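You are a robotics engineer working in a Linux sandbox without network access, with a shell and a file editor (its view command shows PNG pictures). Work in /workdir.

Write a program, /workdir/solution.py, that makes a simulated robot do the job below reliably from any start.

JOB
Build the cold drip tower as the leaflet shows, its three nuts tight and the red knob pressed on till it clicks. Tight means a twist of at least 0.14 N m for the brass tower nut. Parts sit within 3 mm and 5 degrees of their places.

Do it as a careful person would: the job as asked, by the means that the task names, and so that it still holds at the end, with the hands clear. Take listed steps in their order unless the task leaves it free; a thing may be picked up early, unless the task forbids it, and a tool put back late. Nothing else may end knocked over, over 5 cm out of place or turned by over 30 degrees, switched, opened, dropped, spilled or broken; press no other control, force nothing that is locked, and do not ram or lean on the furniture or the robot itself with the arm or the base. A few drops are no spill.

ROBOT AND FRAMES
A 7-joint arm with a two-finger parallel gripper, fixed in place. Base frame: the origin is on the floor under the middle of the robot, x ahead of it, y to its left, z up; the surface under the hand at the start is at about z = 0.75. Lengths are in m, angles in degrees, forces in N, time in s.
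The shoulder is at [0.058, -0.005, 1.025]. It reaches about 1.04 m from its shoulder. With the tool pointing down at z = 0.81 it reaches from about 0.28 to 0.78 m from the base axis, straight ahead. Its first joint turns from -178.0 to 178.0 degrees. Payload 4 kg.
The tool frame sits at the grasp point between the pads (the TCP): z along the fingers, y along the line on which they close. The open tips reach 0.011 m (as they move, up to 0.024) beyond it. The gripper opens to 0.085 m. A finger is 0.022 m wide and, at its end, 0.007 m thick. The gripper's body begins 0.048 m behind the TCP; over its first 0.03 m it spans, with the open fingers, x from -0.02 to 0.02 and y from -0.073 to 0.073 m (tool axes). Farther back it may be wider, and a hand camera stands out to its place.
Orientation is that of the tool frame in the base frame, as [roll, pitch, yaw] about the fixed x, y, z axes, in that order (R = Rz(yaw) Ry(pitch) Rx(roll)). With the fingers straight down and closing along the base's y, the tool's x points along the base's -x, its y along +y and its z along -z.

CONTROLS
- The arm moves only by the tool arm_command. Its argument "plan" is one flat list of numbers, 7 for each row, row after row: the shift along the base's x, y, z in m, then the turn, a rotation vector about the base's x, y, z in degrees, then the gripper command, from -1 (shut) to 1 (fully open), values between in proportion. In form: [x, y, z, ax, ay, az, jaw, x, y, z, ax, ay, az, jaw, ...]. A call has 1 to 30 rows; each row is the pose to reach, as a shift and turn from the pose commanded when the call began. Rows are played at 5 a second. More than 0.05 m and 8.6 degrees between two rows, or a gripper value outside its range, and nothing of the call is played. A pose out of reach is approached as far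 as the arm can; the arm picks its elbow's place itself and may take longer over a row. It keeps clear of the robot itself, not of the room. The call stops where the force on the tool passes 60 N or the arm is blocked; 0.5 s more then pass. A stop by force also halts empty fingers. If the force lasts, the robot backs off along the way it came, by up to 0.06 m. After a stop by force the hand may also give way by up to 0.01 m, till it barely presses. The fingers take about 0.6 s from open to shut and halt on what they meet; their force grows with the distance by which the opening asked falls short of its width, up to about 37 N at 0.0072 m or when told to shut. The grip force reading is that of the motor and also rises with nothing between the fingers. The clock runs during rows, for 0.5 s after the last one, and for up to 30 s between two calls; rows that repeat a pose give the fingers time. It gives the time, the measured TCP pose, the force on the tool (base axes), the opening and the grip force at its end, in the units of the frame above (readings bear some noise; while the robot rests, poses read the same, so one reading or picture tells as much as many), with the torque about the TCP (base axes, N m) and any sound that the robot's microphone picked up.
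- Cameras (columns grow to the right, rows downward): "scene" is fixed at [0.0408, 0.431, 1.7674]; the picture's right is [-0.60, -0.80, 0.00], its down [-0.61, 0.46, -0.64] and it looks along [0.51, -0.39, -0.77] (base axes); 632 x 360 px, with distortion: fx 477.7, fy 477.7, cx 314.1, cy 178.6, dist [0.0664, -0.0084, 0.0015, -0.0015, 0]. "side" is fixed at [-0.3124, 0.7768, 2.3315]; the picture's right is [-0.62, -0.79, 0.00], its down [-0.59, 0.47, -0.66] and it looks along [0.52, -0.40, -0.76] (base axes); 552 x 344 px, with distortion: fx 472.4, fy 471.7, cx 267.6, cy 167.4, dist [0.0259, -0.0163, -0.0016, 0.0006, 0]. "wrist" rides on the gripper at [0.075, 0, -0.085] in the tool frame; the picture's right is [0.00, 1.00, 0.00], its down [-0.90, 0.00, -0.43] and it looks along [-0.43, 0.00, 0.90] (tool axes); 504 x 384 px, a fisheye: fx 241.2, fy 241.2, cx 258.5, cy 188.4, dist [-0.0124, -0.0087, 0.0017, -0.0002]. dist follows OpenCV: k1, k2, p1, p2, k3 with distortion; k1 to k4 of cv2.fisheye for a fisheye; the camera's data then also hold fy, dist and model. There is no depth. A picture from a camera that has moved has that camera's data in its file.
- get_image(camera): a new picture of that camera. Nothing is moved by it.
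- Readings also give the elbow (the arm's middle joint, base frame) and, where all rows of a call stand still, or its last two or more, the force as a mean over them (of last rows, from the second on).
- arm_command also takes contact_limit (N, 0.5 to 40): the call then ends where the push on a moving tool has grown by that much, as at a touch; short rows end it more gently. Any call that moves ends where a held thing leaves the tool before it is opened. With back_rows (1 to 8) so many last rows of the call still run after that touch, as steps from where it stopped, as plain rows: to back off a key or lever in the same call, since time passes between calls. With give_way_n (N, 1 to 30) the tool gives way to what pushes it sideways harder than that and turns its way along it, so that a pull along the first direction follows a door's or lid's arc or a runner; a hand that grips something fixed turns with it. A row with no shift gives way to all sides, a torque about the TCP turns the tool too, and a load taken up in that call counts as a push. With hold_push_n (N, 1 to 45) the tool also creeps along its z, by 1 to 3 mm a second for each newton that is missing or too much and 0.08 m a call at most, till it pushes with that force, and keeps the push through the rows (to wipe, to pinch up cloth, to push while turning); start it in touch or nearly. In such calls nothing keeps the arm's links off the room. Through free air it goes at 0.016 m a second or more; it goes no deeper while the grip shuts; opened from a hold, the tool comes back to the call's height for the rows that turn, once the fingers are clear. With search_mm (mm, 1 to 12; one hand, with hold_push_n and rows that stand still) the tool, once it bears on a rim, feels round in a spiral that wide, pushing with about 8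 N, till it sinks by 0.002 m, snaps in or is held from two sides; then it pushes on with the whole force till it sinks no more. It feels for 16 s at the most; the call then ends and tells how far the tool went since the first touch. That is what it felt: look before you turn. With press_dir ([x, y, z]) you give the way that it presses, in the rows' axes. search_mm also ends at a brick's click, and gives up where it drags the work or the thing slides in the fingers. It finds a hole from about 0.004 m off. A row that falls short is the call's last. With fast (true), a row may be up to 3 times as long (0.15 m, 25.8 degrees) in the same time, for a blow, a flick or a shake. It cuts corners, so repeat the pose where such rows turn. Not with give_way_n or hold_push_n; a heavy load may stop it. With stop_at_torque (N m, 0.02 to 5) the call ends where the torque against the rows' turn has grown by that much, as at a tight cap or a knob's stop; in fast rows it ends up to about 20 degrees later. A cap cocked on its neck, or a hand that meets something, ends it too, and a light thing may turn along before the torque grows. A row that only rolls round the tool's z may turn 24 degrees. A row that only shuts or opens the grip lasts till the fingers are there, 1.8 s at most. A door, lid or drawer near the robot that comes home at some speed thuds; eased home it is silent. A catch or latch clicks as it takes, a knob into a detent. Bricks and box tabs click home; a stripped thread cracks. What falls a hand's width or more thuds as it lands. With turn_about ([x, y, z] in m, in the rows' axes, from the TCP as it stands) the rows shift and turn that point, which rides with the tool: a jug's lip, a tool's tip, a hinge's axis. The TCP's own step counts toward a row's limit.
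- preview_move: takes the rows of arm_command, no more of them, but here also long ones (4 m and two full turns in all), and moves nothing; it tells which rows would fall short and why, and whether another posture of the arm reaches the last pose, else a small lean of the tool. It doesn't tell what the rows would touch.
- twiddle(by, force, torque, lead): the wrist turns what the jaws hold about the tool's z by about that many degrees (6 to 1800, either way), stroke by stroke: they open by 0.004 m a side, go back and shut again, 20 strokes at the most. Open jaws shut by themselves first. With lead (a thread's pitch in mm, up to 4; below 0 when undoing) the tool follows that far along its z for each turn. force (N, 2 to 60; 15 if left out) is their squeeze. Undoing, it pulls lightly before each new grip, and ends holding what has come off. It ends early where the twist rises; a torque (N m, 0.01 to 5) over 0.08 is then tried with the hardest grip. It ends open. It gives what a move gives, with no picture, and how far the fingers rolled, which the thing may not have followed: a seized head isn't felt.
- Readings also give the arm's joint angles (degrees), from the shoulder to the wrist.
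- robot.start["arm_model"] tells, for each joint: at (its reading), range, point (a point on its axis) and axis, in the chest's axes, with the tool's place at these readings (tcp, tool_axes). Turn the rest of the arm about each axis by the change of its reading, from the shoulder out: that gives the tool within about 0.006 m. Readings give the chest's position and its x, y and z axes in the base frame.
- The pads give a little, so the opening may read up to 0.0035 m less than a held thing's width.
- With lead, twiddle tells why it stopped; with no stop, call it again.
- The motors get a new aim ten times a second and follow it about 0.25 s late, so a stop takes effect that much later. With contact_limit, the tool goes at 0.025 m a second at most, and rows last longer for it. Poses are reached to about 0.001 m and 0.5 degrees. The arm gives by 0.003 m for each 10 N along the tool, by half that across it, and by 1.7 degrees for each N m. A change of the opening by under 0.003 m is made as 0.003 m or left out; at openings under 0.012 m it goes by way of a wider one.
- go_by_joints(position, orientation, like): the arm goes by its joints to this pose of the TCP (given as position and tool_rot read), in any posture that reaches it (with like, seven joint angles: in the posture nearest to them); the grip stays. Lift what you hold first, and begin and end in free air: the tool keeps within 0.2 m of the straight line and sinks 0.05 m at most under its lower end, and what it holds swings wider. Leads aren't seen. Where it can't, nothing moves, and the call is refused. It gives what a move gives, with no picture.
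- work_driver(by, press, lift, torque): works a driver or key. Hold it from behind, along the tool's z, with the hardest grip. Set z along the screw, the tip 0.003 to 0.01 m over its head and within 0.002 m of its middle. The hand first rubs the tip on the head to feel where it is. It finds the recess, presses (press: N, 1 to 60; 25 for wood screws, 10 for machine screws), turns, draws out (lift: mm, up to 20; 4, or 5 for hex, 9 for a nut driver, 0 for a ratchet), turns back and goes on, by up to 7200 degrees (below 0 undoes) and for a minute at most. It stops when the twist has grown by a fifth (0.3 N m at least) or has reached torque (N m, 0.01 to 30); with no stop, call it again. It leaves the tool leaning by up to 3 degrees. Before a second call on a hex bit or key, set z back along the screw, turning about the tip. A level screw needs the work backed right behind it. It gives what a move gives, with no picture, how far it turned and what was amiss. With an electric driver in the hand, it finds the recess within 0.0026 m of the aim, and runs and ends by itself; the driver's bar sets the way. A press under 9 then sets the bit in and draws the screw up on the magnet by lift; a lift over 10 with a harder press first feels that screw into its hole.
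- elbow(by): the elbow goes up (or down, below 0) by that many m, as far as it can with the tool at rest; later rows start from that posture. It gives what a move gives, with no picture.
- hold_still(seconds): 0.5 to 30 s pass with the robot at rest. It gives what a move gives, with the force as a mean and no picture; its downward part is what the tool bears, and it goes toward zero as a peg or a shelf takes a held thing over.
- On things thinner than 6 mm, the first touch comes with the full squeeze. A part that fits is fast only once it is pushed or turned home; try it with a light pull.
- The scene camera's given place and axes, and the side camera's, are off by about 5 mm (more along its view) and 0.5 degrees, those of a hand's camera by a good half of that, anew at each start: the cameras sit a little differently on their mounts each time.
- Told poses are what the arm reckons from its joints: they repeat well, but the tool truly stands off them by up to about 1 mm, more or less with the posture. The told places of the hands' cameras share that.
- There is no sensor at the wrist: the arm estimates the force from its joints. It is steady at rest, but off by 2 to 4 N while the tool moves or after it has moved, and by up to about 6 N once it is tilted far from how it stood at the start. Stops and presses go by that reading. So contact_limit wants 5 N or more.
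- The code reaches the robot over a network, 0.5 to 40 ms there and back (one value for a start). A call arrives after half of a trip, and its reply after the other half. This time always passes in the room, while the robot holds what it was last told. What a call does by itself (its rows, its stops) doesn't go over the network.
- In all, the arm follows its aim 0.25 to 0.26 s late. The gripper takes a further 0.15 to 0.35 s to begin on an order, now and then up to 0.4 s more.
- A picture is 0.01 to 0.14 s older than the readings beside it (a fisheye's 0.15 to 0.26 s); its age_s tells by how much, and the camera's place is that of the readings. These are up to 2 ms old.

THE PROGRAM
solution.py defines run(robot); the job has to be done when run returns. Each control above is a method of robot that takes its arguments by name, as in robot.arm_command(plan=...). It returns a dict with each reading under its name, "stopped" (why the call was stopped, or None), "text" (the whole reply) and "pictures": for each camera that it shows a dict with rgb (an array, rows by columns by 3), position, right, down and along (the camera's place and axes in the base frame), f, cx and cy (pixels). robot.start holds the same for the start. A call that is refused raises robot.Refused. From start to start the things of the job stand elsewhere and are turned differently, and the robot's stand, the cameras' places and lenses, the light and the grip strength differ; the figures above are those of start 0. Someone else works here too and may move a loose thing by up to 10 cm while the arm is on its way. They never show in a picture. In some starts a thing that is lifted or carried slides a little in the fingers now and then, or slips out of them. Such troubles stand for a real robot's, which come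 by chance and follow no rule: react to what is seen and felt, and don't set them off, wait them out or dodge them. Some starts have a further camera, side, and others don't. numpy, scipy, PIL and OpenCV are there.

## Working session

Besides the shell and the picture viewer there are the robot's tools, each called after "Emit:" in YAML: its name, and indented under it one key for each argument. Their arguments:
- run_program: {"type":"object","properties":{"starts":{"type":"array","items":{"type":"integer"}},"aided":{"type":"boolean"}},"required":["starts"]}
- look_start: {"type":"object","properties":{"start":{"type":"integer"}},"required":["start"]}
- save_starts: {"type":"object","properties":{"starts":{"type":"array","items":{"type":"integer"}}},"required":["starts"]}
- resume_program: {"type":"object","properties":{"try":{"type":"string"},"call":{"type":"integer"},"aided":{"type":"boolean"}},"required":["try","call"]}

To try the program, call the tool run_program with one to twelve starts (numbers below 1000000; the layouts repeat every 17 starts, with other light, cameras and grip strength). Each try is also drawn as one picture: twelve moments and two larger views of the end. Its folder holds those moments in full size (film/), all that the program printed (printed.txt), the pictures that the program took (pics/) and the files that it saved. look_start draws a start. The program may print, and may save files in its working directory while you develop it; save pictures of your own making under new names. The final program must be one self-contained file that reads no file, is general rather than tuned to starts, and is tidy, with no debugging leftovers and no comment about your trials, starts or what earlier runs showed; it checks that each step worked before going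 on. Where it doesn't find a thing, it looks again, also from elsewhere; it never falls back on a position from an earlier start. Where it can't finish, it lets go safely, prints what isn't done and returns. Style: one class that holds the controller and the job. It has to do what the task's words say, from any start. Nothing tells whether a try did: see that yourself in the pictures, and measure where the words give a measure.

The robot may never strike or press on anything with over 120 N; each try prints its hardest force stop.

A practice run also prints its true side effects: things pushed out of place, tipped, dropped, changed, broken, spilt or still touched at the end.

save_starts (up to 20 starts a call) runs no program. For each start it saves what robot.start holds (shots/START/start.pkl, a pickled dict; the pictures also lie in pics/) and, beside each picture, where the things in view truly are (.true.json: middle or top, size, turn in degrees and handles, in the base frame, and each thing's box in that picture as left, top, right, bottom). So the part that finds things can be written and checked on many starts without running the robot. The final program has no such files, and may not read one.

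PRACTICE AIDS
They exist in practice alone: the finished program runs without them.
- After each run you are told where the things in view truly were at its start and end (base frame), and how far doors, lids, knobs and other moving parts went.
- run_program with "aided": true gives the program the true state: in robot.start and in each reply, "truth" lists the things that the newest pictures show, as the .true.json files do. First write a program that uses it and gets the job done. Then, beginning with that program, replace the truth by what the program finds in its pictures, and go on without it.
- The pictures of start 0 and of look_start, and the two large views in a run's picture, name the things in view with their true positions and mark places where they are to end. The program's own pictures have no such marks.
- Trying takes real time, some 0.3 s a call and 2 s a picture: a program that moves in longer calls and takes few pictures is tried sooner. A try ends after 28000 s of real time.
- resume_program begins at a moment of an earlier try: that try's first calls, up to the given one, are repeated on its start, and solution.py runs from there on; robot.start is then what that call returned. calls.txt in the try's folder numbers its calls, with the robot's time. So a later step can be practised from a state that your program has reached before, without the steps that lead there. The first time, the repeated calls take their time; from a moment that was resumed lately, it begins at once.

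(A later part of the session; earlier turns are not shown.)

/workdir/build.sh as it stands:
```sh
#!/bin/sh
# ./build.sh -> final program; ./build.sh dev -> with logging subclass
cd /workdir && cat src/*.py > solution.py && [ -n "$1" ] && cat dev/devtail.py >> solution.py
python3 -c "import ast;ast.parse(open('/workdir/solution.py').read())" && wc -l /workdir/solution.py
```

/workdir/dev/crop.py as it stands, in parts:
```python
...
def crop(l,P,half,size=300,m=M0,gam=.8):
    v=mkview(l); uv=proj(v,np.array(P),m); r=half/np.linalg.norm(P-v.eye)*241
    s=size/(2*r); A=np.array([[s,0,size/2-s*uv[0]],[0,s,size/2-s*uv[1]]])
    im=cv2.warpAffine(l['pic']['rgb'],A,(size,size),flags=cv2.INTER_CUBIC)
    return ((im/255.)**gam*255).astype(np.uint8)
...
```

Emit:
resume_program:
  try: "054_start130"
  call: 779

```text
start 130: the program ran to its end; ended at 1638 s after 25 calls; force stops 0; side effects: none; picture: runs/057_start130/film.png
truly, at the start (base frame, m): tower base middle [0.344, -0.308, 0.877], turned -131.0 degrees; wooden pillar middle [0.504, -0.111, 0.81], turned -101.0 degrees; wooden pillar middle [0.555, -0.121, 0.81], turned -101.0 degrees; wooden pillar middle [0.495, -0.16, 0.81], turned -101.0 degrees; ring shelf middle [0.779, -0.122, 0.756], turned 89.0 degrees; wooden pillar middle [0.546, -0.17, 0.81], turned -101.0 degrees; wooden pillar middle [0.485, -0.209, 0.81], turned -101.0 degrees; wooden pillar middle [0.536, -0.219, 0.81], turned -101.0 degrees; ring shelf middle [0.685, -0.375, 0.756], turned 161.0 degrees; banded carafe middle [0.249, -0.43, 0.785], turned 29.0 degrees; carafe funnel middle [0.079, -0.395, 0.758], turned -70.0 degrees; amber grounds glass middle [0.31, -0.527, 0.781], turned -135.0 degrees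; steel filter middle [0.203, -0.848, 0.777], turned -178.0 degrees; spreader dish middle [0.409, -0.571, 0.757], turned -98.0 degrees; blue water glass middle [-0.003, -0.476, 0.789], turned -164.0 degrees; valve needle middle [0.502, -0.261, 0.812], turned -101.0 degrees
truly, at the end (base frame, m): tower base middle [0.344, -0.308, 0.877], turned -132.0 degrees; wooden pillar middle [0.39, -0.349, 0.816], turned -173.0 degrees; wooden pillar middle [0.285, -0.327, 0.816], turned -76.0 degrees; wooden pillar middle [0.357, -0.246, 0.816], turned -134.0 degrees; ring shelf middle [0.347, -0.293, 0.984], turned -12.0 degrees; wooden pillar middle [0.285, -0.326, 0.928], turned -133.0 degrees; wooden pillar middle [0.391, -0.349, 0.928], turned -115.0 degrees; wooden pillar middle [0.357, -0.247, 0.928], turned -95.0 degrees; ring shelf middle [0.348, -0.292, 0.872], turned -12.0 degrees; banded carafe middle [0.344, -0.309, 0.801], turned -8.0 degrees; amber grounds glass middle [0.345, -0.307, 0.895], turned -108.0 degrees; spreader dish middle [0.344, -0.308, 0.93], turned -59.0 degrees; blue water glass middle [0.345, -0.308, 1.009], turned -111.0 degrees; wooden lid middle [0.345, -0.309, 1.05], turned -111.0 degrees; brass tower nut middle [0.285, -0.327, 0.997], turned -178.0 degrees; brass tower nut middle [0.39, -0.349, 0.997], turned -54.0 degrees
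[1601.7, [0.3448, -0.3084, 1.0932], [-179.9, -0.8, -47.0], [-0.4, -0.2, 14.2], 0.0191, None] 
[1604.2, [0.3447, -0.3092, 1.0912], [-179.9, -1.5, -46.9], [-0.5, 0.5, 24.8], 0.0191, None] 
[1606.0, [0.3448, -0.3092, 1.0905], [-179.9, -1.5, -46.9], [-0.2, 0.0, -0.8], 0.0281, None] 
[1607.1, [0.3434, -0.3075, 1.1096], [-179.8, -0.4, -46.9], [-0.2, 0.0, -3.3], 0.0281, None] 
clicked False
[1608.4, [0.344, -0.3076, 1.1094], [-179.8, -0.4, -46.9], [-0.1, -0.1, -2.7], 0.0, None] 
[1609.1, [0.3448, -0.3098, 1.1103], [-179.8, -0.4, -47.0], [-0.7, 0.7, -1.8], 0.0, None] 
[1610.9, [0.3459, -0.3101, 1.1041], [-179.8, -0.4, -46.9], [-0.4, 1.2, 1.0], 0.0, None] stopped in row 6: the force on the tool 
[1613.4, [0.346, -0.31, 1.1038], [-179.7, -1.0, -47.0], [0.0, 1.2, 14.0], 0.0, None] 
[1615.9, [0.3456, -0.3101, 1.1029], [-179.6, -1.3, -46.9], [0.2, 1.8, 25.2], 0.0, 'snap'] 
[1617.0, [0.3454, -0.309, 1.1189], [-179.8, -0.5, -47.0], [-0.7, 1.1, -2.4], 0.0, None] 
clicked True
again
[1617.9, [0.3456, -0.309, 1.1186], [-179.8, -0.4, -46.9], [-0.6, 1.2, -2.5], 0.0, None] 
[1618.8, [0.3451, -0.31, 1.1106], [-179.8, -0.4, -47.0], [-1.0, 0.5, -0.7], 0.0, None] 
[1620.9, [0.3454, -0.3103, 1.1029], [-179.8, -0.4, -46.9], [-0.1, 0.7, -0.5], 0.0, None] stopped in row 6: the force on the tool 
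[1623.4, [0.3454, -0.3103, 1.1027], [-179.7, -0.9, -46.9], [-0.5, 1.1, 15.2], 0.0, None] 
[1625.9, [0.3454, -0.3101, 1.1026], [-179.7, -1.2, -47.0], [-1.0, 1.0, 25.8], 0.0, None] 
[1628.4, [0.345, -0.3108, 1.1025], [-179.6, -1.6, -46.9], [-1.1, 1.5, 35.2], 0.0, None] 
[1630.9, [0.3458, -0.3113, 1.1024], [-179.6, -1.9, -46.9], [-1.9, 2.6, 45.4], 0.0, None] 
[1633.4, [0.3454, -0.3112, 1.1024], [-179.6, -2.0, -46.9], [-1.4, 1.9, 45.3], 0.0, None] 
[1634.5, [0.345, -0.31, 1.1058], [-179.8, -0.4, -47.0], [-0.2, 0.0, -2.7], 0.0, None] 
[1636.2, [0.3451, -0.31, 1.1057], [-179.8, -0.4, -47.0], [-0.1, 0.1, -2.7], 0.06, None] 
[1636.9, [0.3242, -0.2879, 1.1054], [-179.8, -0.5, -47.0], [-0.6, 0.8, -2.4], 0.06, None] 
[1637.9, [0.3244, -0.2883, 1.1054], [-179.8, -0.4, -47.0], [-0.7, 0.5, -2.5], 0.06, None] 
None
```

```bash
cd /workdir && sed -i 's/        self.shift(UP \* 0.03, step=0.01)/        self.shift(UP * 0.045, step=0.01)/' src/50_job.py && ./build.sh && diff old/solution_054.py solution.py; awk 'length>120' solution.py | wc -l; grep -c "class " solution.py; grep -n "^class" solution.py; python3 -c "import solution; print('ok')"; cp solution.py old/solution_058.py; cp -r src old/src_058; ls -d runs/* | tail -3
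```

```text
1872 /workdir/solution.py
518a519,522
>     @property
>     def clicked(self):
>         return "snap" in self.sounds
> 
1701c1705
<             self.press_on()
---
>             self.press_on((15, 25))
1704c1708,1711
<         self.inspect(self.let_go(goal))
---
>         part = self.let_go(goal)
>         if task.kind is KNOB and not self.clicked:
>             self.thumb(part)
>         self.inspect(part)
1786,1789c1793,1796
<     def press_on(self):
<         """Presses the knob harder and harder till it clicks."""
<         for force in (15, 25, 35, 45):
<             if "snap" not in self.sounds:
---
>     def press_on(self, forces):
>         """Presses down harder and harder till the knob clicks."""
>         for force in forces:
>             if not self.clicked:
1791,1792c1798,1806
<         if "snap" not in self.sounds:
<             self.faults.append("the knob did not click")
---
> 
>     def thumb(self, knob):
>         """Presses on the knob's top with the shut fingertips; under such a push it would slide in the grip."""
>         self.set_jaws(0)
>         lowest_edge = np.clip(-0.1 * self.R[2, 0], -0.01, 0.01)
>         self.ease_to(knob.p + UP * (KNOB.height + 12 * MM) - self.R @ [lowest_edge, 0, tip_reach(0)])
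>         self.shift(-UP * 12 * MM, step=2 * MM, contact_limit=7)
>         self.press_on((15, 25, 35, 45, 45))
>         self.shift(UP * 0.045, step=0.01)
1851a1866,1867
>         if not (self.steps_left() or self.clicked):
>             self.faults.append("the knob did not click")
0
1
475:class TowerBuilder:
ok
runs/055_start130
runs/056_start130
runs/057_start130
```

Emit:
run_program:
  starts: [132,133,134,135,136,137,138,139,140,141]

```text
start 132: the program ran to its end; ended at 1678 s after 845 calls; force stops 0; side effects: none; picture: runs/058_start132/film.png
truly, at the start (base frame, m): tower base middle [0.487, -0.002, 0.877], turned 0.0 degrees; wooden pillar middle [0.423, 0.268, 0.81], turned -78.0 degrees; wooden pillar middle [0.474, 0.279, 0.81], turned -78.0 degrees; wooden pillar middle [0.433, 0.219, 0.81], turned -78.0 degrees; ring shelf middle [0.398, 0.429, 0.756], turned -98.0 degrees; wooden pillar middle [0.484, 0.23, 0.81], turned -78.0 degrees; wooden pillar middle [0.443, 0.17, 0.81], turned -78.0 degrees; wooden pillar middle [0.494, 0.181, 0.81], turned -78.0 degrees; ring shelf middle [0.792, 0.229, 0.756], turned 21.0 degrees; banded carafe middle [0.731, -0.12, 0.785], turned -57.0 degrees; carafe funnel middle [0.564, -0.205, 0.758], turned -97.0 degrees; amber grounds glass middle [0.466, -0.27, 0.781], turned 125.0 degrees; steel filter middle [0.554, -0.483, 0.777], turned 108.0 degrees; spreader dish middle [0.573, -0.344, 0.757], turned 30.0 degrees; blue water glass middle [0.696, -0.427, 0.789], turned -74.0 degrees; valve needle middle [0.479, 0.129, 0.812], turned -78.0 degrees
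truly, at the end (base frame, m): tower base middle [0.488, -0.002, 0.877], turned 0.0 degrees; wooden pillar middle [0.541, -0.033, 0.816], turned -38.0 degrees; wooden pillar middle [0.434, -0.033, 0.816], turned -131.0 degrees; wooden pillar middle [0.488, 0.06, 0.816], turned -105.0 degrees; ring shelf middle [0.501, -0.009, 0.872], turned -120.0 degrees; wooden pillar middle [0.541, -0.033, 0.928], turned -50.0 degrees; wooden pillar middle [0.434, -0.033, 0.928], turned -22.0 degrees; wooden pillar middle [0.488, 0.061, 0.928], turned -127.0 degrees; ring shelf middle [0.488, 0.014, 0.984], turned 0.0 degrees; banded carafe middle [0.488, -0.003, 0.801], turned -102.0 degrees; carafe funnel middle [0.489, -0.003, 0.837], turned -47.0 degrees; amber grounds glass middle [0.487, -0.002, 0.895], turned 171.0 degrees; steel filter middle [0.487, -0.003, 0.895], turned 174.0 degrees; spreader dish middle [0.487, -0.002, 0.93], turned 32.0 degrees; blue water glass middle [0.489, -0.002, 1.009], turned -40.0 degrees; valve needle middle [0.489, -0.002, 1.024], turned -138.0 degrees
The tower is built.

start 133: the program ran to its end; ended at 1824 s after 961 calls; force stops 0; side effects: none; picture: runs/058_start133/film.png
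truly, at the start (base frame, m): tower base middle [0.474, -0.409, 0.877], turned -136.0 degrees; wooden pillar middle [0.635, -0.116, 0.81], turned -155.0 degrees; wooden pillar middle [0.657, -0.164, 0.81], turned -155.0 degrees; wooden pillar middle [0.59, -0.137, 0.81], turned -155.0 degrees; ring shelf middle [0.758, -0.004, 0.756], turned 148.0 degrees; wooden pillar middle [0.611, -0.184, 0.81], turned -155.0 degrees; wooden pillar middle [0.544, -0.158, 0.81], turned -155.0 degrees; wooden pillar middle [0.566, -0.205, 0.81], turned -155.0 degrees; ring shelf middle [0.825, -0.363, 0.756], turned -94.0 degrees; banded carafe middle [0.391, -0.229, 0.785], turned 154.0 degrees; carafe funnel middle [0.377, -0.531, 0.758], turned -155.0 degrees; amber grounds glass middle [0.32, -0.291, 0.781], turned -27.0 degrees; steel filter middle [0.188, -0.602, 0.777], turned 33.0 degrees; spreader dish middle [0.199, -0.429, 0.757], turned -47.0 degrees; blue water glass middle [0.283, -0.637, 0.789], turned -168.0 degrees; valve needle middle [0.511, -0.202, 0.812], turned -155.0 degrees
truly, at the end (base frame, m): tower base middle [0.475, -0.409, 0.877], turned -136.0 degrees; wooden pillar middle [0.415, -0.424, 0.816], turned 136.0 degrees; wooden pillar middle [0.519, -0.453, 0.928], turned 128.0 degrees; wooden pillar middle [0.492, -0.349, 0.816], turned 153.0 degrees; ring shelf middle [0.46, -0.413, 0.872], turned 104.0 degrees; wooden pillar middle [0.492, -0.349, 0.928], turned 139.0 degrees; wooden pillar middle [0.518, -0.454, 0.816], turned 124.0 degrees; wooden pillar middle [0.414, -0.424, 0.928], turned 129.0 degrees; ring shelf middle [0.486, -0.419, 0.984], turned -136.0 degrees; banded carafe middle [0.476, -0.409, 0.801], turned -157.0 degrees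; carafe funnel middle [0.475, -0.409, 0.837], turned -81.0 degrees; amber grounds glass middle [0.476, -0.409, 0.895], turned -62.0 degrees; steel filter middle [0.476, -0.409, 0.895], turned 27.0 degrees; spreader dish middle [0.475, -0.409, 0.93], turned -60.0 degrees; blue water glass middle [0.475, -0.409, 1.009], turned -99.0 degrees; valve needle middle [0.475, -0.409, 1.024], turned -131.0 degrees
Mishap: the shelf is not where it was seen
Mishap: stopped in row 10: the held thing left the tool; the commanded pose is now the measured one
The tower is built.

start 134: the program ran to its end; ended at 1663 s after 852 calls; force stops 0; side effects: none; picture: runs/058_start134/film.png
truly, at the start (base frame, m): tower base middle [0.385, -0.47, 0.877], turned -135.0 degrees; wooden pillar middle [0.526, -0.213, 0.81], turned -150.0 degrees; wooden pillar middle [0.552, -0.258, 0.81], turned -150.0 degrees; wooden pillar middle [0.483, -0.238, 0.81], turned -150.0 degrees; ring shelf middle [0.543, -0.049, 0.756], turned 159.0 degrees; wooden pillar middle [0.509, -0.283, 0.81], turned -150.0 degrees; wooden pillar middle [0.439, -0.263, 0.81], turned -150.0 degrees; wooden pillar middle [0.465, -0.308, 0.81], turned -150.0 degrees; ring shelf middle [0.674, -0.504, 0.756], turned -29.0 degrees; banded carafe middle [0.224, -0.593, 0.785], turned -62.0 degrees; carafe funnel middle [0.313, -0.26, 0.758], turned -34.0 degrees; amber grounds glass middle [0.071, -0.47, 0.781], turned 137.0 degrees; steel filter middle [0.046, -0.593, 0.777], turned 26.0 degrees; spreader dish middle [0.026, -0.74, 0.757], turned -13.0 degrees; blue water glass middle [0.162, -0.694, 0.789], turned -55.0 degrees; valve needle middle [0.411, -0.309, 0.812], turned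 -150.0 degrees
truly, at the end (base frame, m): tower base middle [0.386, -0.47, 0.877], turned -135.0 degrees; wooden pillar middle [0.43, -0.514, 0.816], turned 155.0 degrees; wooden pillar middle [0.402, -0.41, 0.928], turned -161.0 degrees; wooden pillar middle [0.326, -0.487, 0.816], turned -120.0 degrees; ring shelf middle [0.371, -0.474, 0.872], turned 105.0 degrees; wooden pillar middle [0.326, -0.487, 0.928], turned -174.0 degrees; wooden pillar middle [0.401, -0.41, 0.816], turned -142.0 degrees; wooden pillar middle [0.43, -0.514, 0.928], turned -166.0 degrees; ring shelf middle [0.39, -0.456, 0.984], turned -15.0 degrees; banded carafe middle [0.386, -0.469, 0.801], turned -91.0 degrees; carafe funnel middle [0.387, -0.469, 0.837], turned -93.0 degrees; amber grounds glass middle [0.386, -0.471, 0.895], turned 179.0 degrees; steel filter middle [0.385, -0.471, 0.895], turned 71.0 degrees; spreader dish middle [0.385, -0.471, 0.93], turned -14.0 degrees; blue water glass middle [0.386, -0.471, 1.009], turned -29.0 degrees; valve needle middle [0.386, -0.472, 1.024], turned -164.0 degrees
The tower is built.

start 135: the program ran to its end; ended at 1560 s after 790 calls; force stops 0; side effects: none; picture: runs/058_start135/film.png
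truly, at the start (base frame, m): tower base middle [0.463, -0.414, 0.877], turned -135.0 degrees; wooden pillar middle [0.64, -0.175, 0.81], turned -162.0 degrees; wooden pillar middle [0.656, -0.224, 0.81], turned -162.0 degrees; wooden pillar middle [0.592, -0.19, 0.81], turned -162.0 degrees; ring shelf middle [0.597, 0.062, 0.756], turned -117.0 degrees; wooden pillar middle [0.608, -0.24, 0.81], turned -162.0 degrees; wooden pillar middle [0.545, -0.206, 0.81], turned -162.0 degrees; wooden pillar middle [0.561, -0.255, 0.81], turned -162.0 degrees; ring shelf middle [0.749, -0.34, 0.756], turned -145.0 degrees; banded carafe middle [0.148, -0.358, 0.785], turned 159.0 degrees; carafe funnel middle [0.268, -0.592, 0.758], turned -164.0 degrees; amber grounds glass middle [0.395, -0.563, 0.781], turned -72.0 degrees; steel filter middle [0.238, -0.801, 0.777], turned 16.0 degrees; spreader dish middle [0.236, -0.435, 0.757], turned -170.0 degrees; blue water glass middle [0.224, -0.681, 0.789], turned 133.0 degrees; valve needle middle [0.507, -0.245, 0.812], turned -162.0 degrees
truly, at the end (base frame, m): tower base middle [0.463, -0.414, 0.877], turned -135.0 degrees; wooden pillar middle [0.479, -0.354, 0.816], turned 146.0 degrees; wooden pillar middle [0.479, -0.354, 0.928], turned 177.0 degrees; wooden pillar middle [0.404, -0.43, 0.816], turned -168.0 degrees; ring shelf middle [0.475, -0.425, 0.872], turned -135.0 degrees; wooden pillar middle [0.404, -0.43, 0.928], turned 173.0 degrees; wooden pillar middle [0.507, -0.457, 0.816], turned -97.0 degrees; wooden pillar middle [0.508, -0.457, 0.928], turned 177.0 degrees; ring shelf middle [0.475, -0.424, 0.984], turned -135.0 degrees; banded carafe middle [0.464, -0.414, 0.801], turned 129.0 degrees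; carafe funnel middle [0.464, -0.414, 0.837], turned 161.0 degrees; amber grounds glass middle [0.464, -0.414, 0.895], turned -56.0 degrees; steel filter middle [0.465, -0.414, 0.895], turned 81.0 degrees; spreader dish middle [0.464, -0.415, 0.93], turned -146.0 degrees; blue water glass middle [0.463, -0.414, 1.009], turned 162.0 degrees; valve needle middle [0.463, -0.414, 1.024], turned -177.0 degrees
The tower is built.

start 136: the program ran to its end; ended at 2108 s after 1130 calls; force stops 0; side effects: none; picture: runs/058_start136/film.png
truly, at the start (base frame, m): tower base middle [0.655, -0.029, 0.877], turned -90.0 degrees; wooden pillar middle [0.491, 0.281, 0.81], turned -86.0 degrees; wooden pillar middle [0.543, 0.285, 0.81], turned -86.0 degrees; wooden pillar middle [0.495, 0.232, 0.81], turned -86.0 degrees; ring shelf middle [0.709, 0.169, 0.756], turned 1.0 degrees; wooden pillar middle [0.546, 0.235, 0.81], turned -86.0 degrees; wooden pillar middle [0.498, 0.182, 0.81], turned -86.0 degrees; wooden pillar middle [0.55, 0.185, 0.81], turned -86.0 degrees; ring shelf middle [0.883, 0.308, 0.756], turned -64.0 degrees; banded carafe middle [0.804, 0.046, 0.785], turned 158.0 degrees; carafe funnel middle [0.446, -0.01, 0.758], turned 152.0 degrees; amber grounds glass middle [0.502, -0.301, 0.781], turned -12.0 degrees; steel filter middle [0.378, -0.431, 0.777], turned -137.0 degrees; spreader dish middle [0.492, -0.166, 0.757], turned -172.0 degrees; blue water glass middle [0.723, -0.485, 0.789], turned 110.0 degrees; valve needle middle [0.527, 0.136, 0.812], turned -86.0 degrees
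truly, at the end (base frame, m): tower base middle [0.627, -0.065, 0.877], turned -102.0 degrees; wooden pillar middle [0.688, -0.078, 0.816], turned -1.0 degrees; wooden pillar middle [0.586, -0.111, 0.816], turned -55.0 degrees; wooden pillar middle [0.608, -0.006, 0.816], turned -96.0 degrees; ring shelf middle [0.623, -0.05, 0.872], turned 18.0 degrees; wooden pillar middle [0.607, -0.005, 0.928], turned -113.0 degrees; wooden pillar middle [0.586, -0.111, 0.928], turned -123.0 degrees; wooden pillar middle [0.687, -0.077, 0.928], turned -116.0 degrees; ring shelf middle [0.642, -0.068, 0.984], turned -102.0 degrees; banded carafe middle [0.628, -0.065, 0.801], turned 36.0 degrees; carafe funnel middle [0.628, -0.066, 0.837], turned 123.0 degrees; amber grounds glass middle [0.628, -0.064, 0.895], turned 15.0 degrees; steel filter middle [0.628, -0.065, 0.895], turned -93.0 degrees; spreader dish middle [0.629, -0.064, 0.93], turned -165.0 degrees; blue water glass middle [0.627, -0.064, 1.009], turned 138.0 degrees; valve needle middle [0.627, -0.064, 1.024], turned -110.0 degrees
Mishap: stopped in row 3: the held thing left the tool; the commanded pose is now the measured one
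Mishap: stopped in row 2: the held thing left the tool; the commanded pose is now the measured one
Mishap: the amber glass is not where it was seen
The tower is built.

start 137: the program ran to its end; ended at 1617 s after 807 calls; force stops 0; side effects: none; picture: runs/058_start137/film.png
truly, at the start (base frame, m): tower base middle [0.412, -0.451, 0.877], turned -137.0 degrees; wooden pillar middle [0.508, -0.149, 0.81], turned -154.0 degrees; wooden pillar middle [0.531, -0.195, 0.81], turned -154.0 degrees; wooden pillar middle [0.463, -0.17, 0.81], turned -154.0 degrees; ring shelf middle [0.648, -0.103, 0.756], turned 121.0 degrees; wooden pillar middle [0.486, -0.217, 0.81], turned -154.0 degrees; wooden pillar middle [0.418, -0.192, 0.81], turned -154.0 degrees; wooden pillar middle [0.441, -0.239, 0.81], turned -154.0 degrees; ring shelf middle [0.751, -0.413, 0.756], turned 118.0 degrees; banded carafe middle [0.591, -0.329, 0.785], turned -173.0 degrees; carafe funnel middle [0.103, -0.537, 0.758], turned 0.0 degrees; amber grounds glass middle [0.197, -0.344, 0.781], turned 110.0 degrees; steel filter middle [0.184, -0.805, 0.777], turned 146.0 degrees; spreader dish middle [0.236, -0.477, 0.757], turned -180.0 degrees; blue water glass middle [-0.046, -0.575, 0.789], turned -129.0 degrees; valve needle middle [0.386, -0.236, 0.812], turned -154.0 degrees
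truly, at the end (base frame, m): tower base middle [0.413, -0.451, 0.877], turned -136.0 degrees; wooden pillar middle [0.457, -0.495, 0.816], turned 150.0 degrees; wooden pillar middle [0.457, -0.495, 0.928], turned 150.0 degrees; wooden pillar middle [0.353, -0.466, 0.816], turned -114.0 degrees; ring shelf middle [0.418, -0.436, 0.872], turned -15.0 degrees; wooden pillar middle [0.353, -0.466, 0.928], turned 145.0 degrees; wooden pillar middle [0.43, -0.391, 0.816], turned -155.0 degrees; wooden pillar middle [0.431, -0.391, 0.928], turned 158.0 degrees; ring shelf middle [0.399, -0.455, 0.984], turned 104.0 degrees; banded carafe middle [0.415, -0.451, 0.801], turned 112.0 degrees; carafe funnel middle [0.416, -0.45, 0.837], turned -21.0 degrees; amber grounds glass middle [0.414, -0.452, 0.895], turned 128.0 degrees; steel filter middle [0.415, -0.452, 0.895], turned -144.0 degrees; spreader dish middle [0.414, -0.451, 0.93], turned -157.0 degrees; blue water glass middle [0.414, -0.452, 1.009], turned -80.0 degrees; valve needle middle [0.415, -0.452, 1.024], turned -169.0 degrees
The tower is built.

start 138: the program ran to its end; ended at 1842 s after 967 calls; force stops 0; side effects: none; picture: runs/058_start138/film.png
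truly, at the start (base frame, m): tower base middle [0.747, 0.028, 0.877], turned -111.0 degrees; wooden pillar middle [0.487, 0.226, 0.81], turned -75.0 degrees; wooden pillar middle [0.537, 0.24, 0.81], turned -75.0 degrees; wooden pillar middle [0.5, 0.178, 0.81], turned -75.0 degrees; ring shelf middle [0.589, 0.352, 0.756], turned 4.0 degrees; wooden pillar middle [0.55, 0.191, 0.81], turned -75.0 degrees; wooden pillar middle [0.513, 0.13, 0.81], turned -75.0 degrees; wooden pillar middle [0.563, 0.143, 0.81], turned -75.0 degrees; ring shelf middle [0.833, 0.229, 0.756], turned 171.0 degrees; banded carafe middle [0.425, -0.127, 0.785], turned -85.0 degrees; carafe funnel middle [0.567, -0.035, 0.758], turned 65.0 degrees; amber grounds glass middle [0.722, -0.182, 0.781], turned 13.0 degrees; steel filter middle [0.454, -0.377, 0.777], turned -158.0 degrees; spreader dish middle [0.461, -0.462, 0.757], turned 90.0 degrees; blue water glass middle [0.674, -0.452, 0.789], turned -4.0 degrees; valve needle middle [0.55, 0.09, 0.812], turned -75.0 degrees
truly, at the end (base frame, m): tower base middle [0.632, -0.045, 0.877], turned -122.0 degrees; wooden pillar middle [0.686, -0.077, 0.816], turned -21.0 degrees; wooden pillar middle [0.578, -0.074, 0.928], turned -154.0 degrees; wooden pillar middle [0.578, -0.073, 0.816], turned -155.0 degrees; ring shelf middle [0.634, -0.03, 0.872], turned -2.0 degrees; wooden pillar middle [0.634, 0.017, 0.928], turned -137.0 degrees; wooden pillar middle [0.635, 0.017, 0.816], turned -138.0 degrees; wooden pillar middle [0.686, -0.077, 0.928], turned -143.0 degrees; ring shelf middle [0.62, -0.052, 0.984], turned 118.0 degrees; banded carafe middle [0.634, -0.043, 0.801], turned -41.0 degrees; carafe funnel middle [0.633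, -0.043, 0.837], turned 100.0 degrees; amber grounds glass middle [0.633, -0.046, 0.895], turned -43.0 degrees; steel filter middle [0.632, -0.047, 0.895], turned 171.0 degrees; spreader dish middle [0.633, -0.046, 0.93], turned 124.0 degrees; blue water glass middle [0.634, -0.045, 1.009], turned -11.0 degrees; valve needle middle [0.635, -0.045, 1.024], turned -137.0 degrees
Mishap: stopped in row 2: the held thing left the tool; the commanded pose is now the measured one
The tower is built.

start 139: the program ran to its end; ended at 1581 s after 784 calls; force stops 0; side effects: none; picture: runs/058_start139/film.png
truly, at the start (base frame, m): tower base middle [0.478, -0.418, 0.877], turned -127.0 degrees; wooden pillar middle [0.569, -0.108, 0.81], turned -172.0 degrees; wooden pillar middle [0.576, -0.159, 0.81], turned -172.0 degrees; wooden pillar middle [0.519, -0.114, 0.81], turned -172.0 degrees; ring shelf middle [0.808, -0.222, 0.756], turned -49.0 degrees; wooden pillar middle [0.526, -0.166, 0.81], turned -172.0 degrees; wooden pillar middle [0.47, -0.121, 0.81], turned -172.0 degrees; wooden pillar middle [0.477, -0.173, 0.81], turned -172.0 degrees; ring shelf middle [0.686, -0.351, 0.756], turned 118.0 degrees; banded carafe middle [0.31, -0.245, 0.785], turned 167.0 degrees; carafe funnel middle [0.221, -0.337, 0.758], turned 75.0 degrees; amber grounds glass middle [0.237, -0.584, 0.781], turned 2.0 degrees; steel filter middle [0.322, -0.627, 0.777], turned 22.0 degrees; spreader dish middle [0.155, -0.636, 0.757], turned -134.0 degrees; blue water glass middle [0.188, -0.818, 0.789], turned 36.0 degrees; valve needle middle [0.426, -0.153, 0.812], turned -172.0 degrees
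truly, at the end (base frame, m): tower base middle [0.477, -0.383, 0.877], turned -124.0 degrees; wooden pillar middle [0.481, -0.322, 0.816], turned -157.0 degrees; wooden pillar middle [0.421, -0.41, 0.928], turned 165.0 degrees; wooden pillar middle [0.422, -0.41, 0.816], turned 160.0 degrees; ring shelf middle [0.49, -0.392, 0.984], turned -125.0 degrees; wooden pillar middle [0.529, -0.418, 0.928], turned 159.0 degrees; wooden pillar middle [0.528, -0.418, 0.816], turned 134.0 degrees; wooden pillar middle [0.482, -0.321, 0.928], turned 131.0 degrees; ring shelf middle [0.479, -0.368, 0.872], turned -4.0 degrees; banded carafe middle [0.479, -0.383, 0.801], turned 118.0 degrees; carafe funnel middle [0.48, -0.383, 0.837], turned 46.0 degrees; amber grounds glass middle [0.478, -0.384, 0.895], turned 38.0 degrees; steel filter middle [0.477, -0.384, 0.895], turned 52.0 degrees; spreader dish middle [0.478, -0.384, 0.93], turned -88.0 degrees; blue water glass middle [0.477, -0.383, 1.009], turned 72.0 degrees; valve needle middle [0.478, -0.384, 1.024], turned 169.0 degrees
The tower is built.

start 140: the program ran to its end; ended at 2053 s after 1142 calls; force stops 0; side effects: none; picture: runs/058_start140/film.png
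truly, at the start (base frame, m): tower base middle [0.486, -0.415, 0.877], turned 48.0 degrees; wooden pillar middle [0.653, -0.155, 0.81], turned -152.0 degrees; wooden pillar middle [0.677, -0.201, 0.81], turned -152.0 degrees; wooden pillar middle [0.609, -0.179, 0.81], turned -152.0 degrees; ring shelf middle [0.664, 0.041, 0.756], turned -68.0 degrees; wooden pillar middle [0.633, -0.225, 0.81], turned -152.0 degrees; wooden pillar middle [0.565, -0.203, 0.81], turned -152.0 degrees; wooden pillar middle [0.59, -0.249, 0.81], turned -152.0 degrees; ring shelf middle [0.456, -0.099, 0.756], turned 81.0 degrees; banded carafe middle [0.248, -0.558, 0.785], turned -149.0 degrees; carafe funnel middle [0.22, -0.434, 0.758], turned 140.0 degrees; amber grounds glass middle [0.162, -0.612, 0.781], turned 35.0 degrees; steel filter middle [0.333, -0.48, 0.777], turned 61.0 degrees; spreader dish middle [0.218, -0.705, 0.757], turned 0.0 degrees; blue water glass middle [0.015, -0.639, 0.789], turned -21.0 degrees; valve needle middle [0.535, -0.249, 0.812], turned -152.0 degrees
truly, at the end (base frame, m): tower base middle [0.486, -0.415, 0.877], turned 48.0 degrees; wooden pillar middle [0.44, -0.373, 0.816], turned 151.0 degrees; wooden pillar middle [0.439, -0.373, 0.928], turned 144.0 degrees; wooden pillar middle [0.545, -0.395, 0.816], turned 162.0 degrees; ring shelf middle [0.483, -0.43, 0.872], turned 168.0 degrees; wooden pillar middle [0.545, -0.395, 0.928], turned 142.0 degrees; wooden pillar middle [0.474, -0.475, 0.816], turned -148.0 degrees; wooden pillar middle [0.473, -0.475, 0.928], turned 138.0 degrees; ring shelf middle [0.475, -0.404, 0.984], turned 48.0 degrees; banded carafe middle [0.487, -0.414, 0.801], turned -121.0 degrees; carafe funnel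 middle [0.486, -0.413, 0.837], turned 169.0 degrees; amber grounds glass middle [0.486, -0.415, 0.895], turned -27.0 degrees; steel filter middle [0.486, -0.414, 0.895], turned 34.0 degrees; spreader dish middle [0.487, -0.414, 0.93], turned -17.0 degrees; blue water glass middle [0.486, -0.416, 1.009], turned 77.0 degrees; valve needle middle [0.487, -0.416, 1.024], turned -122.0 degrees
Mishap: stopped in row 2: the held thing left the tool; the commanded pose is now the measured one
Mishap: stopped in row 8: the held thing left the tool; the commanded pose is now the measured one
Mishap: stopped in row 6: the held thing left the tool; the commanded pose is now the measured one
Mishap: the lid does not stand where it was put
The tower is built.

start 141: the program ran to its end; ended at 1611 s after 841 calls; force stops 0; side effects: none; picture: runs/058_start141/film.png
truly, at the start (base frame, m): tower base middle [0.414, -0.426, 0.877], turned 52.0 degrees; wooden pillar middle [0.54, -0.136, 0.81], turned -129.0 degrees; wooden pillar middle [0.58, -0.169, 0.81], turned -129.0 degrees; wooden pillar middle [0.508, -0.175, 0.81], turned -129.0 degrees; ring shelf middle [0.733, -0.22, 0.756], turned -42.0 degrees; wooden pillar middle [0.549, -0.207, 0.81], turned -129.0 degrees; wooden pillar middle [0.477, -0.213, 0.81], turned -129.0 degrees; wooden pillar middle [0.517, -0.246, 0.81], turned -129.0 degrees; ring shelf middle [0.659, -0.419, 0.756], turned -133.0 degrees; banded carafe middle [0.266, -0.485, 0.785], turned 23.0 degrees; carafe funnel middle [0.204, -0.742, 0.758], turned 161.0 degrees; amber grounds glass middle [0.195, -0.616, 0.781], turned 6.0 degrees; steel filter middle [0.048, -0.533, 0.777], turned -138.0 degrees;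 spreader dish middle [0.342, -0.614, 0.757], turned -4.0 degrees; blue water glass middle [0.111, -0.848, 0.789], turned 102.0 degrees; valve needle middle [0.467, -0.267, 0.812], turned -129.0 degrees
truly, at the end (base frame, m): tower base middle [0.414, -0.426, 0.877], turned 52.0 degrees; wooden pillar middle [0.406, -0.487, 0.816], turned -107.0 degrees; wooden pillar middle [0.366, -0.388, 0.816], turned -108.0 degrees; wooden pillar middle [0.472, -0.403, 0.816], turned -151.0 degrees; ring shelf middle [0.429, -0.42, 0.872], turned -68.0 degrees; wooden pillar middle [0.472, -0.403, 0.928], turned -155.0 degrees; wooden pillar middle [0.366, -0.388, 0.928], turned -152.0 degrees; wooden pillar middle [0.406, -0.487, 0.928], turned -167.0 degrees; ring shelf middle [0.413, -0.441, 0.984], turned 172.0 degrees; banded carafe middle [0.415, -0.427, 0.801], turned 50.0 degrees; carafe funnel middle [0.414, -0.427, 0.837], turned -157.0 degrees; amber grounds glass middle [0.414, -0.426, 0.895], turned -6.0 degrees; steel filter middle [0.415, -0.425, 0.895], turned -85.0 degrees; spreader dish middle [0.414, -0.426, 0.93], turned 13.0 degrees; blue water glass middle [0.415, -0.427, 1.009], turned 139.0 degrees; valve needle middle [0.415, -0.427, 1.024], turned -143.0 degrees
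The tower is built.
```

```bash
cd /workdir && python3 - <<'E'
from PIL import Image, ImageDraw
import glob, os, numpy as np
M=Image.new('RGB',(1900,760))
for i,s in enumerate(range(132,142)):
    f=max(glob.glob(f'runs/058_start{s}/pics/*_wrist.png'),key=lambda f:int(os.path.basename(f).split('_')[0]))
    m=Image.open(f).crop((165,0,355,190)).resize((380,380),Image.LANCZOS); ImageDraw.Draw(m).text((5,5),str(s),fill='yellow')
    M.paste(m,((i%5)*380,(i//5)*380))
M.save('tmp/end058.png')
# base, six pillars, then carafe funnel amber filter dish blue needle (mm, as told, rounded to 1 mm)
D={132:[(488,-2),(541,-33),(434,-33),(488,60),(541,-33),(434,-33),(488,61),(488,-3),(489,-3),(487,-2),(487,-3),(487,-2),(489,-2),(489,-2)],
133:[(475,-409),(415,-424),(519,-453),(492,-349),(492,-349),(518,-454),(414,-424),(476,-409),(475,-409),(476,-409),(476,-409),(475,-409),(475,-409),(475,-409)],
134:[(386,-470),(430,-514),(402,-410),(326,-487),(326,-487),(401,-410),(430,-514),(386,-469),(387,-469),(386,-471),(385,-471),(385,-471),(386,-471),(386,-472)],
135:[(463,-414),(479,-354),(479,-354),(404,-430),(404,-430),(507,-457),(508,-457),(464,-414),(464,-414),(464,-414),(465,-414),(464,-415),(463,-414),(463,-414)],
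136:[(627,-65),(688,-78),(586,-111),(608,-6),(607,-5),(586,-111),(687,-77),(628,-65),(628,-66),(628,-64),(628,-65),(629,-64),(627,-64),(627,-64)],
137:[(413,-451),(457,-495),(457,-495),(353,-466),(353,-466),(430,-391),(431,-391),(415,-451),(416,-450),(414,-452),(415,-452),(414,-451),(414,-452),(415,-452)],
138:[(632,-45),(686,-77),(578,-74),(578,-73),(634,17),(635,17),(686,-77),(634,-43),(633,-43),(633,-46),(632,-47),(633,-46),(634,-45),(635,-45)],
139:[(477,-383),(481,-322),(421,-410),(422,-410),(529,-418),(528,-418),(482,-321),(479,-383),(480,-383),(478,-384),(477,-384),(478,-384),(477,-383),(478,-384)],
140:[(486,-415),(440,-373),(439,-373),(545,-395),(545,-395),(474,-475),(473,-475),(487,-414),(486,-413),(486,-415),(486,-414),(487,-414),(486,-416),(487,-416)],
141:[(414,-426),(406,-487),(366,-388),(472,-403),(472,-403),(366,-388),(406,-487),(415,-427),(414,-427),(414,-426),(415,-425),(414,-426),(415,-427),(415,-427)]}
for s,d in D.items():
    d=np.array(d,float); ax=np.clip(d[1:7].mean(0),d[0]-.5,d[0]+.5)
    print(s,'off axis',np.linalg.norm(d[7:]-ax,axis=1).round(1),'carafe',(d[7]-ax).round(1),'funnel on carafe',np.linalg.norm(d[8]-d[7]).round(1))
E
for d in runs/058_*; do echo -n "$d: "; tail -24 $d/calls.txt | awk '{printf "%s%.1f ", ($4=="arm_command"?"":substr($4,1,1)), $2-p; p=$2}' | cut -d' ' -f2-; echo; done | grep .; grep -n "LOOSE_FITS\|SHALLOW_FITS" solution.py | head -3; sed -n 305,388p solution.py; cmp solution.py old/solution_058.py
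```

```text
132 off axis [1.2 1.8 0.7 1.3 0.7 1.3 1.3] carafe [ 0.3 -1.2] funnel on carafe 1.0
133 off axis [1.  0.2 1.  1.  0.2 0.2 0.2] carafe [ 1.  -0.2] funnel on carafe 1.0
134 off axis [1.3 1.8 0.7 1.1 1.1 0.7 1.7] carafe [0.2 1.3] funnel on carafe 1.0
135 off axis [0.6 0.6 0.6 1.5 1.4 0.6 0.6] carafe [ 0.5 -0.3] funnel on carafe 0.0
136 off axis [1.1 1.7 1.2 1.1 2.1 0.7 0.7] carafe [ 1.  -0.3] funnel on carafe 1.0
137 off axis [1.5 2.6 1.4 2.  0.6 1.4 2. ] carafe [ 1.5 -0.3] funnel on carafe 1.4
138 off axis [2.1 1.6 1.6 2.5 1.6 1.6 2.5] carafe [1.5 1.5] funnel on carafe 1.0
139 off axis [1.8 2.8 1.2 0.8 1.2 0.2 1.2] carafe [1.8 0.2] funnel on carafe 1.0
140 off axis [1.1 1.5 0.5 0.5 1.1 1.5 1.8] carafe [1.  0.5] funnel on carafe 1.4
141 off axis [1.1 1.1 0.5 1.1 0.5 1.1 1.1] carafe [ 0.5 -1. ] funnel on carafe 1.0
runs/058_start132: 1.7 h1.1 g0.0 0.9 1.3 h1.1 g0.0 1.0 3.5 0.8 h1.0 g0.0 0.9 0.9 2.7 2.6 2.5 1.8 1.2 0.9 h1.1 g0.0 g0.1 
runs/058_start133: h1.0 g0.0 0.7 1.5 h1.0 g0.1 0.9 5.3 3.6 0.7 h1.0 g0.0 0.8 0.9 2.5 2.5 2.5 1.8 1.1 0.9 h1.0 g0.0 g0.1 
runs/058_start134: 1.7 h1.0 g0.0 0.8 1.4 h1.0 g0.0 1.0 4.1 0.8 h1.0 g0.0 0.9 1.1 2.5 2.5 2.6 1.7 1.1 1.1 h1.0 g0.1 g0.0 
runs/058_start135: 0.8 1.7 h1.0 g0.0 0.8 1.3 h1.1 g0.0 0.9 3.7 0.7 h1.0 g0.1 0.8 1.1 2.5 2.5 1.8 1.1 1.3 h1.0 g0.0 g0.1 
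runs/058_start136: 5.9 3.6 3.3 1.6 h1.0 g0.0 0.9 0.9 2.6 2.5 2.6 2.2 1.1 1.4 0.7 1.9 2.6 2.5 1.6 1.0 h1.0 g0.0 g0.1 
runs/058_start137: 0.8 1.7 h1.0 g0.0 0.8 1.3 h1.1 g0.0 1.1 3.5 0.8 h1.0 g0.0 0.9 1.1 2.5 2.6 1.5 1.1 1.0 h1.0 g0.0 g0.1 
runs/058_start138: 2.8 2.7 0.7 h1.0 g0.1 0.8 1.1 2.7 2.5 2.5 2.1 1.2 1.5 0.9 1.9 2.5 2.5 2.6 1.5 1.1 h1.0 g0.0 g0.1 
runs/058_start139: 1.7 h1.0 g0.1 0.7 1.6 h1.0 g0.0 1.0 3.8 0.8 h1.0 g0.1 0.8 1.1 2.5 2.6 2.5 1.8 1.2 0.9 h1.1 g0.0 g0.1 
runs/058_start140: 1.5 1.3 h1.0 g0.0 1.0 3.4 2.5 1.5 h1.0 g0.0 0.8 0.9 2.0 1.5 1.3 2.5 2.5 1.8 1.2 1.4 h1.0 g0.0 g0.1 
runs/058_start141: 1.7 h1.0 g0.0 0.8 1.3 h1.0 g0.0 1.0 3.5 0.7 h1.0 g0.0 0.9 1.1 2.3 2.5 2.5 1.7 1.1 1.0 h1.0 g0.0 g0.1 
347:LOOSE_FITS = [CARAFE, FUNNEL, AMBER, FILTER, DISH, BLUE, LID]
348:SHALLOW_FITS = [FUNNEL, DISH]
1699:        if task.kind in LOOSE_FITS:


BASE = kind("base", 1, [(0, 0, 80, 16), (0, 0, 38, 22)] + [(*spot, 3, 254) for spot in ROD_SPOTS],
            [circle(79.4, 15), circle(33.1, 20.7), circle(38.1, 20.7)]
            + [row for spot in ROD_SPOTS for row in (wall(2.75, 30, 251, spot, 9), circle(2.35, 254, spot))],
            [(79.4, 15), (33.1, 20), (38.1, 20)], three_armed=True)
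SHELF = kind("shelf", 2, [(0, 0, 44, 12)] + [(*spot * k, 13.5, 12) for spot in ROD_SPOTS for k in (0.75, 1)],
             shelf_outline(), [(24.3, 12), (44, 12)], grip=(20, 10, 7), least_merit=0.5, three_armed=True, turns=THIRDS)
PILLAR = kind("pillar", 6, [(0, 0, 9, 100)],
              [circle(8.8, 100), circle(3.4, 100), wall(8.7, 10, 95, spacing=9), circle(8.7, 0, solid=True)],
              [(8.8, 100), (3.4, 100)], grip=(17.5, 88, 14), least_merit=0.36, stands_at=TABLE + 0.01)
CARAFE = kind("carafe", 1, [(0, 0, 31.7, 62), (0, 0, 26, 70)],
              [circle(25.9, 70), circle(23.2, 70), circle(31.9, 51), circle(31.9, 38)],
              [(25.9, 70), (31.9, 51), (31.9, 38)], circle(31.5, 44), (-0.33, 0.13, 0.03), (63, 50, 14), glass=True)
FUNNEL = kind("funnel", 1, [(0, 0, 28, 17)], [circle(28.1, 17)],
              [(28.1, 17)], circle(20, 15), (-0.16, 0.7, 0.47), (56, 14.7, 6), 0.4)
DISH = kind("dish", 1, [(0, 0, 30.5, 14.5)], [circle(30.5, 14.5)],
            [(30.5, 14.5)], circle(14, 6), (0.5, 0.14, 0.04), (60, 11, 7), 0.45)
LID = kind("lid", 1, [(0, 0, 31, 16)], [circle(31.1, 16), circle(3.9, 16)],
           [(31.1, 16), (3.9, 16)], circle(18, 16), (-0.1, 0.31, 0.24), (63, 13, 5), 0.38)
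AMBER = kind("amber glass", 1, [(0, 0, 28, 62)], [circle(28, 62), circle(25.2, 62), circle(28, 14), wall(28, 20, 56)],
             [(28, 62), (28, 14)], circle(15, 30), (-0.28, 0.29, 0.4), (55, 50, 12), glass=True)
BLUE = kind("blue glass", 1, [(0, 0, 31.9, 78)],
            [circle(31.9, 78), circle(29, 78), circle(31.6, 14), wall(31.6, 20, 72), circle(7.9, 19.6)],
            [(31.6, 78), (31.6, 14)], circle(18, 40), (-0.13, -0.17, -0.3), (63.5, 64, 12), 0.15, glass=True)
FILTER = kind("filter", 1, [(0, 0, 19.5, 4), (0, 0, 5.6, 54)],
              [circle(19.4, 4), circle(5.4, 54, angles=np.arange(0, 360, 12)), wall(1.8, 14, 42, spacing=4)],
              [(19.4, 4), (5.4, 54)], circle(12, 4), (0.08, 0.08, -0.05), (11.5, 50, 7))
NUT = kind("nut", 3, [(0, 0, 10.5, 14.8)], [circle(10.5, 14.8), circle(3.2, 14.8), wall(10.5, 6, 12)],
           [(10.5, 12)], circle(6.8, 14.8), (0, 0.2, 0.42), (21, 11.5, 8), 0.32, tint_spread=(0.28, 0.12, 0.3))
KNOB = kind("knob", 1, [(0, 0, 9.6, 14)], [circle(9.3, 14), circle(9.6, 0.5, solid=True), wall(9.6, 3, 10)],
            [(9.4, 12)], circle(4.5, 14), (-0.12, 0.62, 0.39), (19.3, 11.5, 8), 0.32)
NEEDLE = kind("needle", 1, [(0, 0, 3.5, 100), (0, 0, 6.5, 32)],
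              [circle(3.3, 100), wall(3.4, 42, 97, spacing=5), circle(6.3, 30)],
              [], wall(0, 45, 95), (-0.55, 0.06, 0.38), (7, 92, 8), 0.15, stands_at=TABLE + 0.012)
RACK_CORNERS = [(-70, -45), (120, -45), (120, 45), (-70, 45)]
RACK = kind("rack", 1, [(x, y, 27, 10) for x in range(-50, 101, 25) for y in (-25, 25)]
            + [(x, y, 5, 35) for x in (-50, 0, 50) for y in (-26, 26)] + [(98, 0, 12, 28)],
            [border(RACK_CORNERS, 10), border(RACK_CORNERS, 0, solid=True), circle(11, 26, (98, 0))])
ROD = kind("rod", 3, [(0, 0, 3, 254)], [wall(2.75, 30, 251)], grip=(6, 50, 16), turns=np.zeros(1))
LOOKALIKES = [[SHELF], [CARAFE, FUNNEL, DISH, LID, AMBER, BLUE], [FILTER, NUT, KNOB]]
ON_THE_TABLE = sum(LOOKALIKES, [])
LOOSE_FITS = [CARAFE, FUNNEL, AMBER, FILTER, DISH, BLUE, LID]
SHALLOW_FITS = [FUNNEL, DISH]
NEEDLE_SPOT = 0.098

may_topple(PILLAR, (90,), (55, 70, 88), drum(8.7, 0, 100))
may_topple(CARAFE, (90,), (40, 50), drum(31.9, 38, 51) + drum(31.7, 0, 60)[:2] + [circle(25.9, 70)])
may_topple(AMBER, (90,), (40, 50), drum(28, 14, 62) + drum(23, 0, 14)[:2])
may_topple(BLUE, (90,), (50, 64), drum(31.7, 20, 78) + drum(23, 0, 20)[:2])
may_topple(FUNNEL, (180,), (0, 2, 4), drum(28, 7, 17) + drum(22.3, 0, 7)[1:2] + [circle(3.4, 0)])
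may_topple(DISH, (180,), (-2, 0, 2), drum(30.3, 3, 14.5) + [circle(2.6, 0)] * 3)
may_topple(LID, (180,), (-1, 1, 3), drum(31.1, 6, 16) + drum(28.3, 0, 6)[1:2] + [circle(6.3, 0)])
may_topple(FILTER, (105,), (48,), drum(19.2, 0, 3.5)[1:] + drum(1.6, 20, 41)[:1] + drum(5.5, 42, 54))
may_topple(NEEDLE, (92,), (55, 72, 92), drum(3.3, 34, 100) + drum(6, 17, 33) + drum(3, 2, 16)[:2])
may_topple(KNOB, (90, 180), (10, 7, 4), drum(9.7, 0, 14)[:2] + drum(9, 0, 15)[2:] + [faced(circle(3.8, 0), -1)] * 3)
may_topple(NUT, (51, 90, 180), (11, 8, 5), drum(10.5, 5, 14.8) + [
    faced(circle(3.2, 14.8), 1), *(faced(rows, -1) for rows in (circle(3.2, 0), *drum(6.5, 0, 5)[:2]))])


def step(part, on, seat, entry, leans, rod=None, offsets=(0,)):
    """A step of the leaflet: the part, what centres it, the height of its foot when home and when it first
    meets the tower, the hand's leans that suit it, and which rod it goes on, counted from the farthest."""
    return Record(kind=part, on=on, seat=TABLE + seat * MM, entry=TABLE + entry * MM, leans=leans, rod=rod,
                  offsets=np.array(offsets) * MM)


STEPS = [
    step(CARAFE, BASE, 16, 23, (-5, 0, -10, 5), offsets=(0, 4, -4)),
    step(FUNNEL, CARAFE, 79, 86, (-5, 0, -10, 5), offsets=(0, 4, -4)),
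    *[step(PILLAR, BASE, 16, 254, (58, 64, 52, 70), rod) for rod in range(3)],
    step(SHELF, BASE, 116, 254, (0, 5, -5, 10, -10)),
    step(AMBER, SHELF, 114, 128, (0, 5, -5, 10), offsets=(0, 4, -4)),
    step(FILTER, AMBER, 118, 176, (0, 4, -4)),
    step(DISH, AMBER, 173, 176, (0, 8, 15)),
    *[step(PILLAR, BASE, 128, 254, (25, 35, 45), rod) for rod in range(3)],
    step(SHELF, BASE, 228, 254, (15, 10, 20, 25)),
    *[step(NUT, BASE, 245.5, 254, (0,), rod) for rod in range(3)],
    step(BLUE, SHELF, 220, 240, (10, 0, 20, 30)),
    step(NEEDLE, BLUE, 224, 240, (0, 8, 15, 25)),
    step(LID, BLUE, 292.3, 298, (10, 0, 20)),
    step(KNOB, NEEDLE, 314.4, 324, (0, 8, 15))]

ON_TABLE = np.diag([3 * MM, 3 * MM, 0, 0, 0, 3])[[0, 1, 5]]
```

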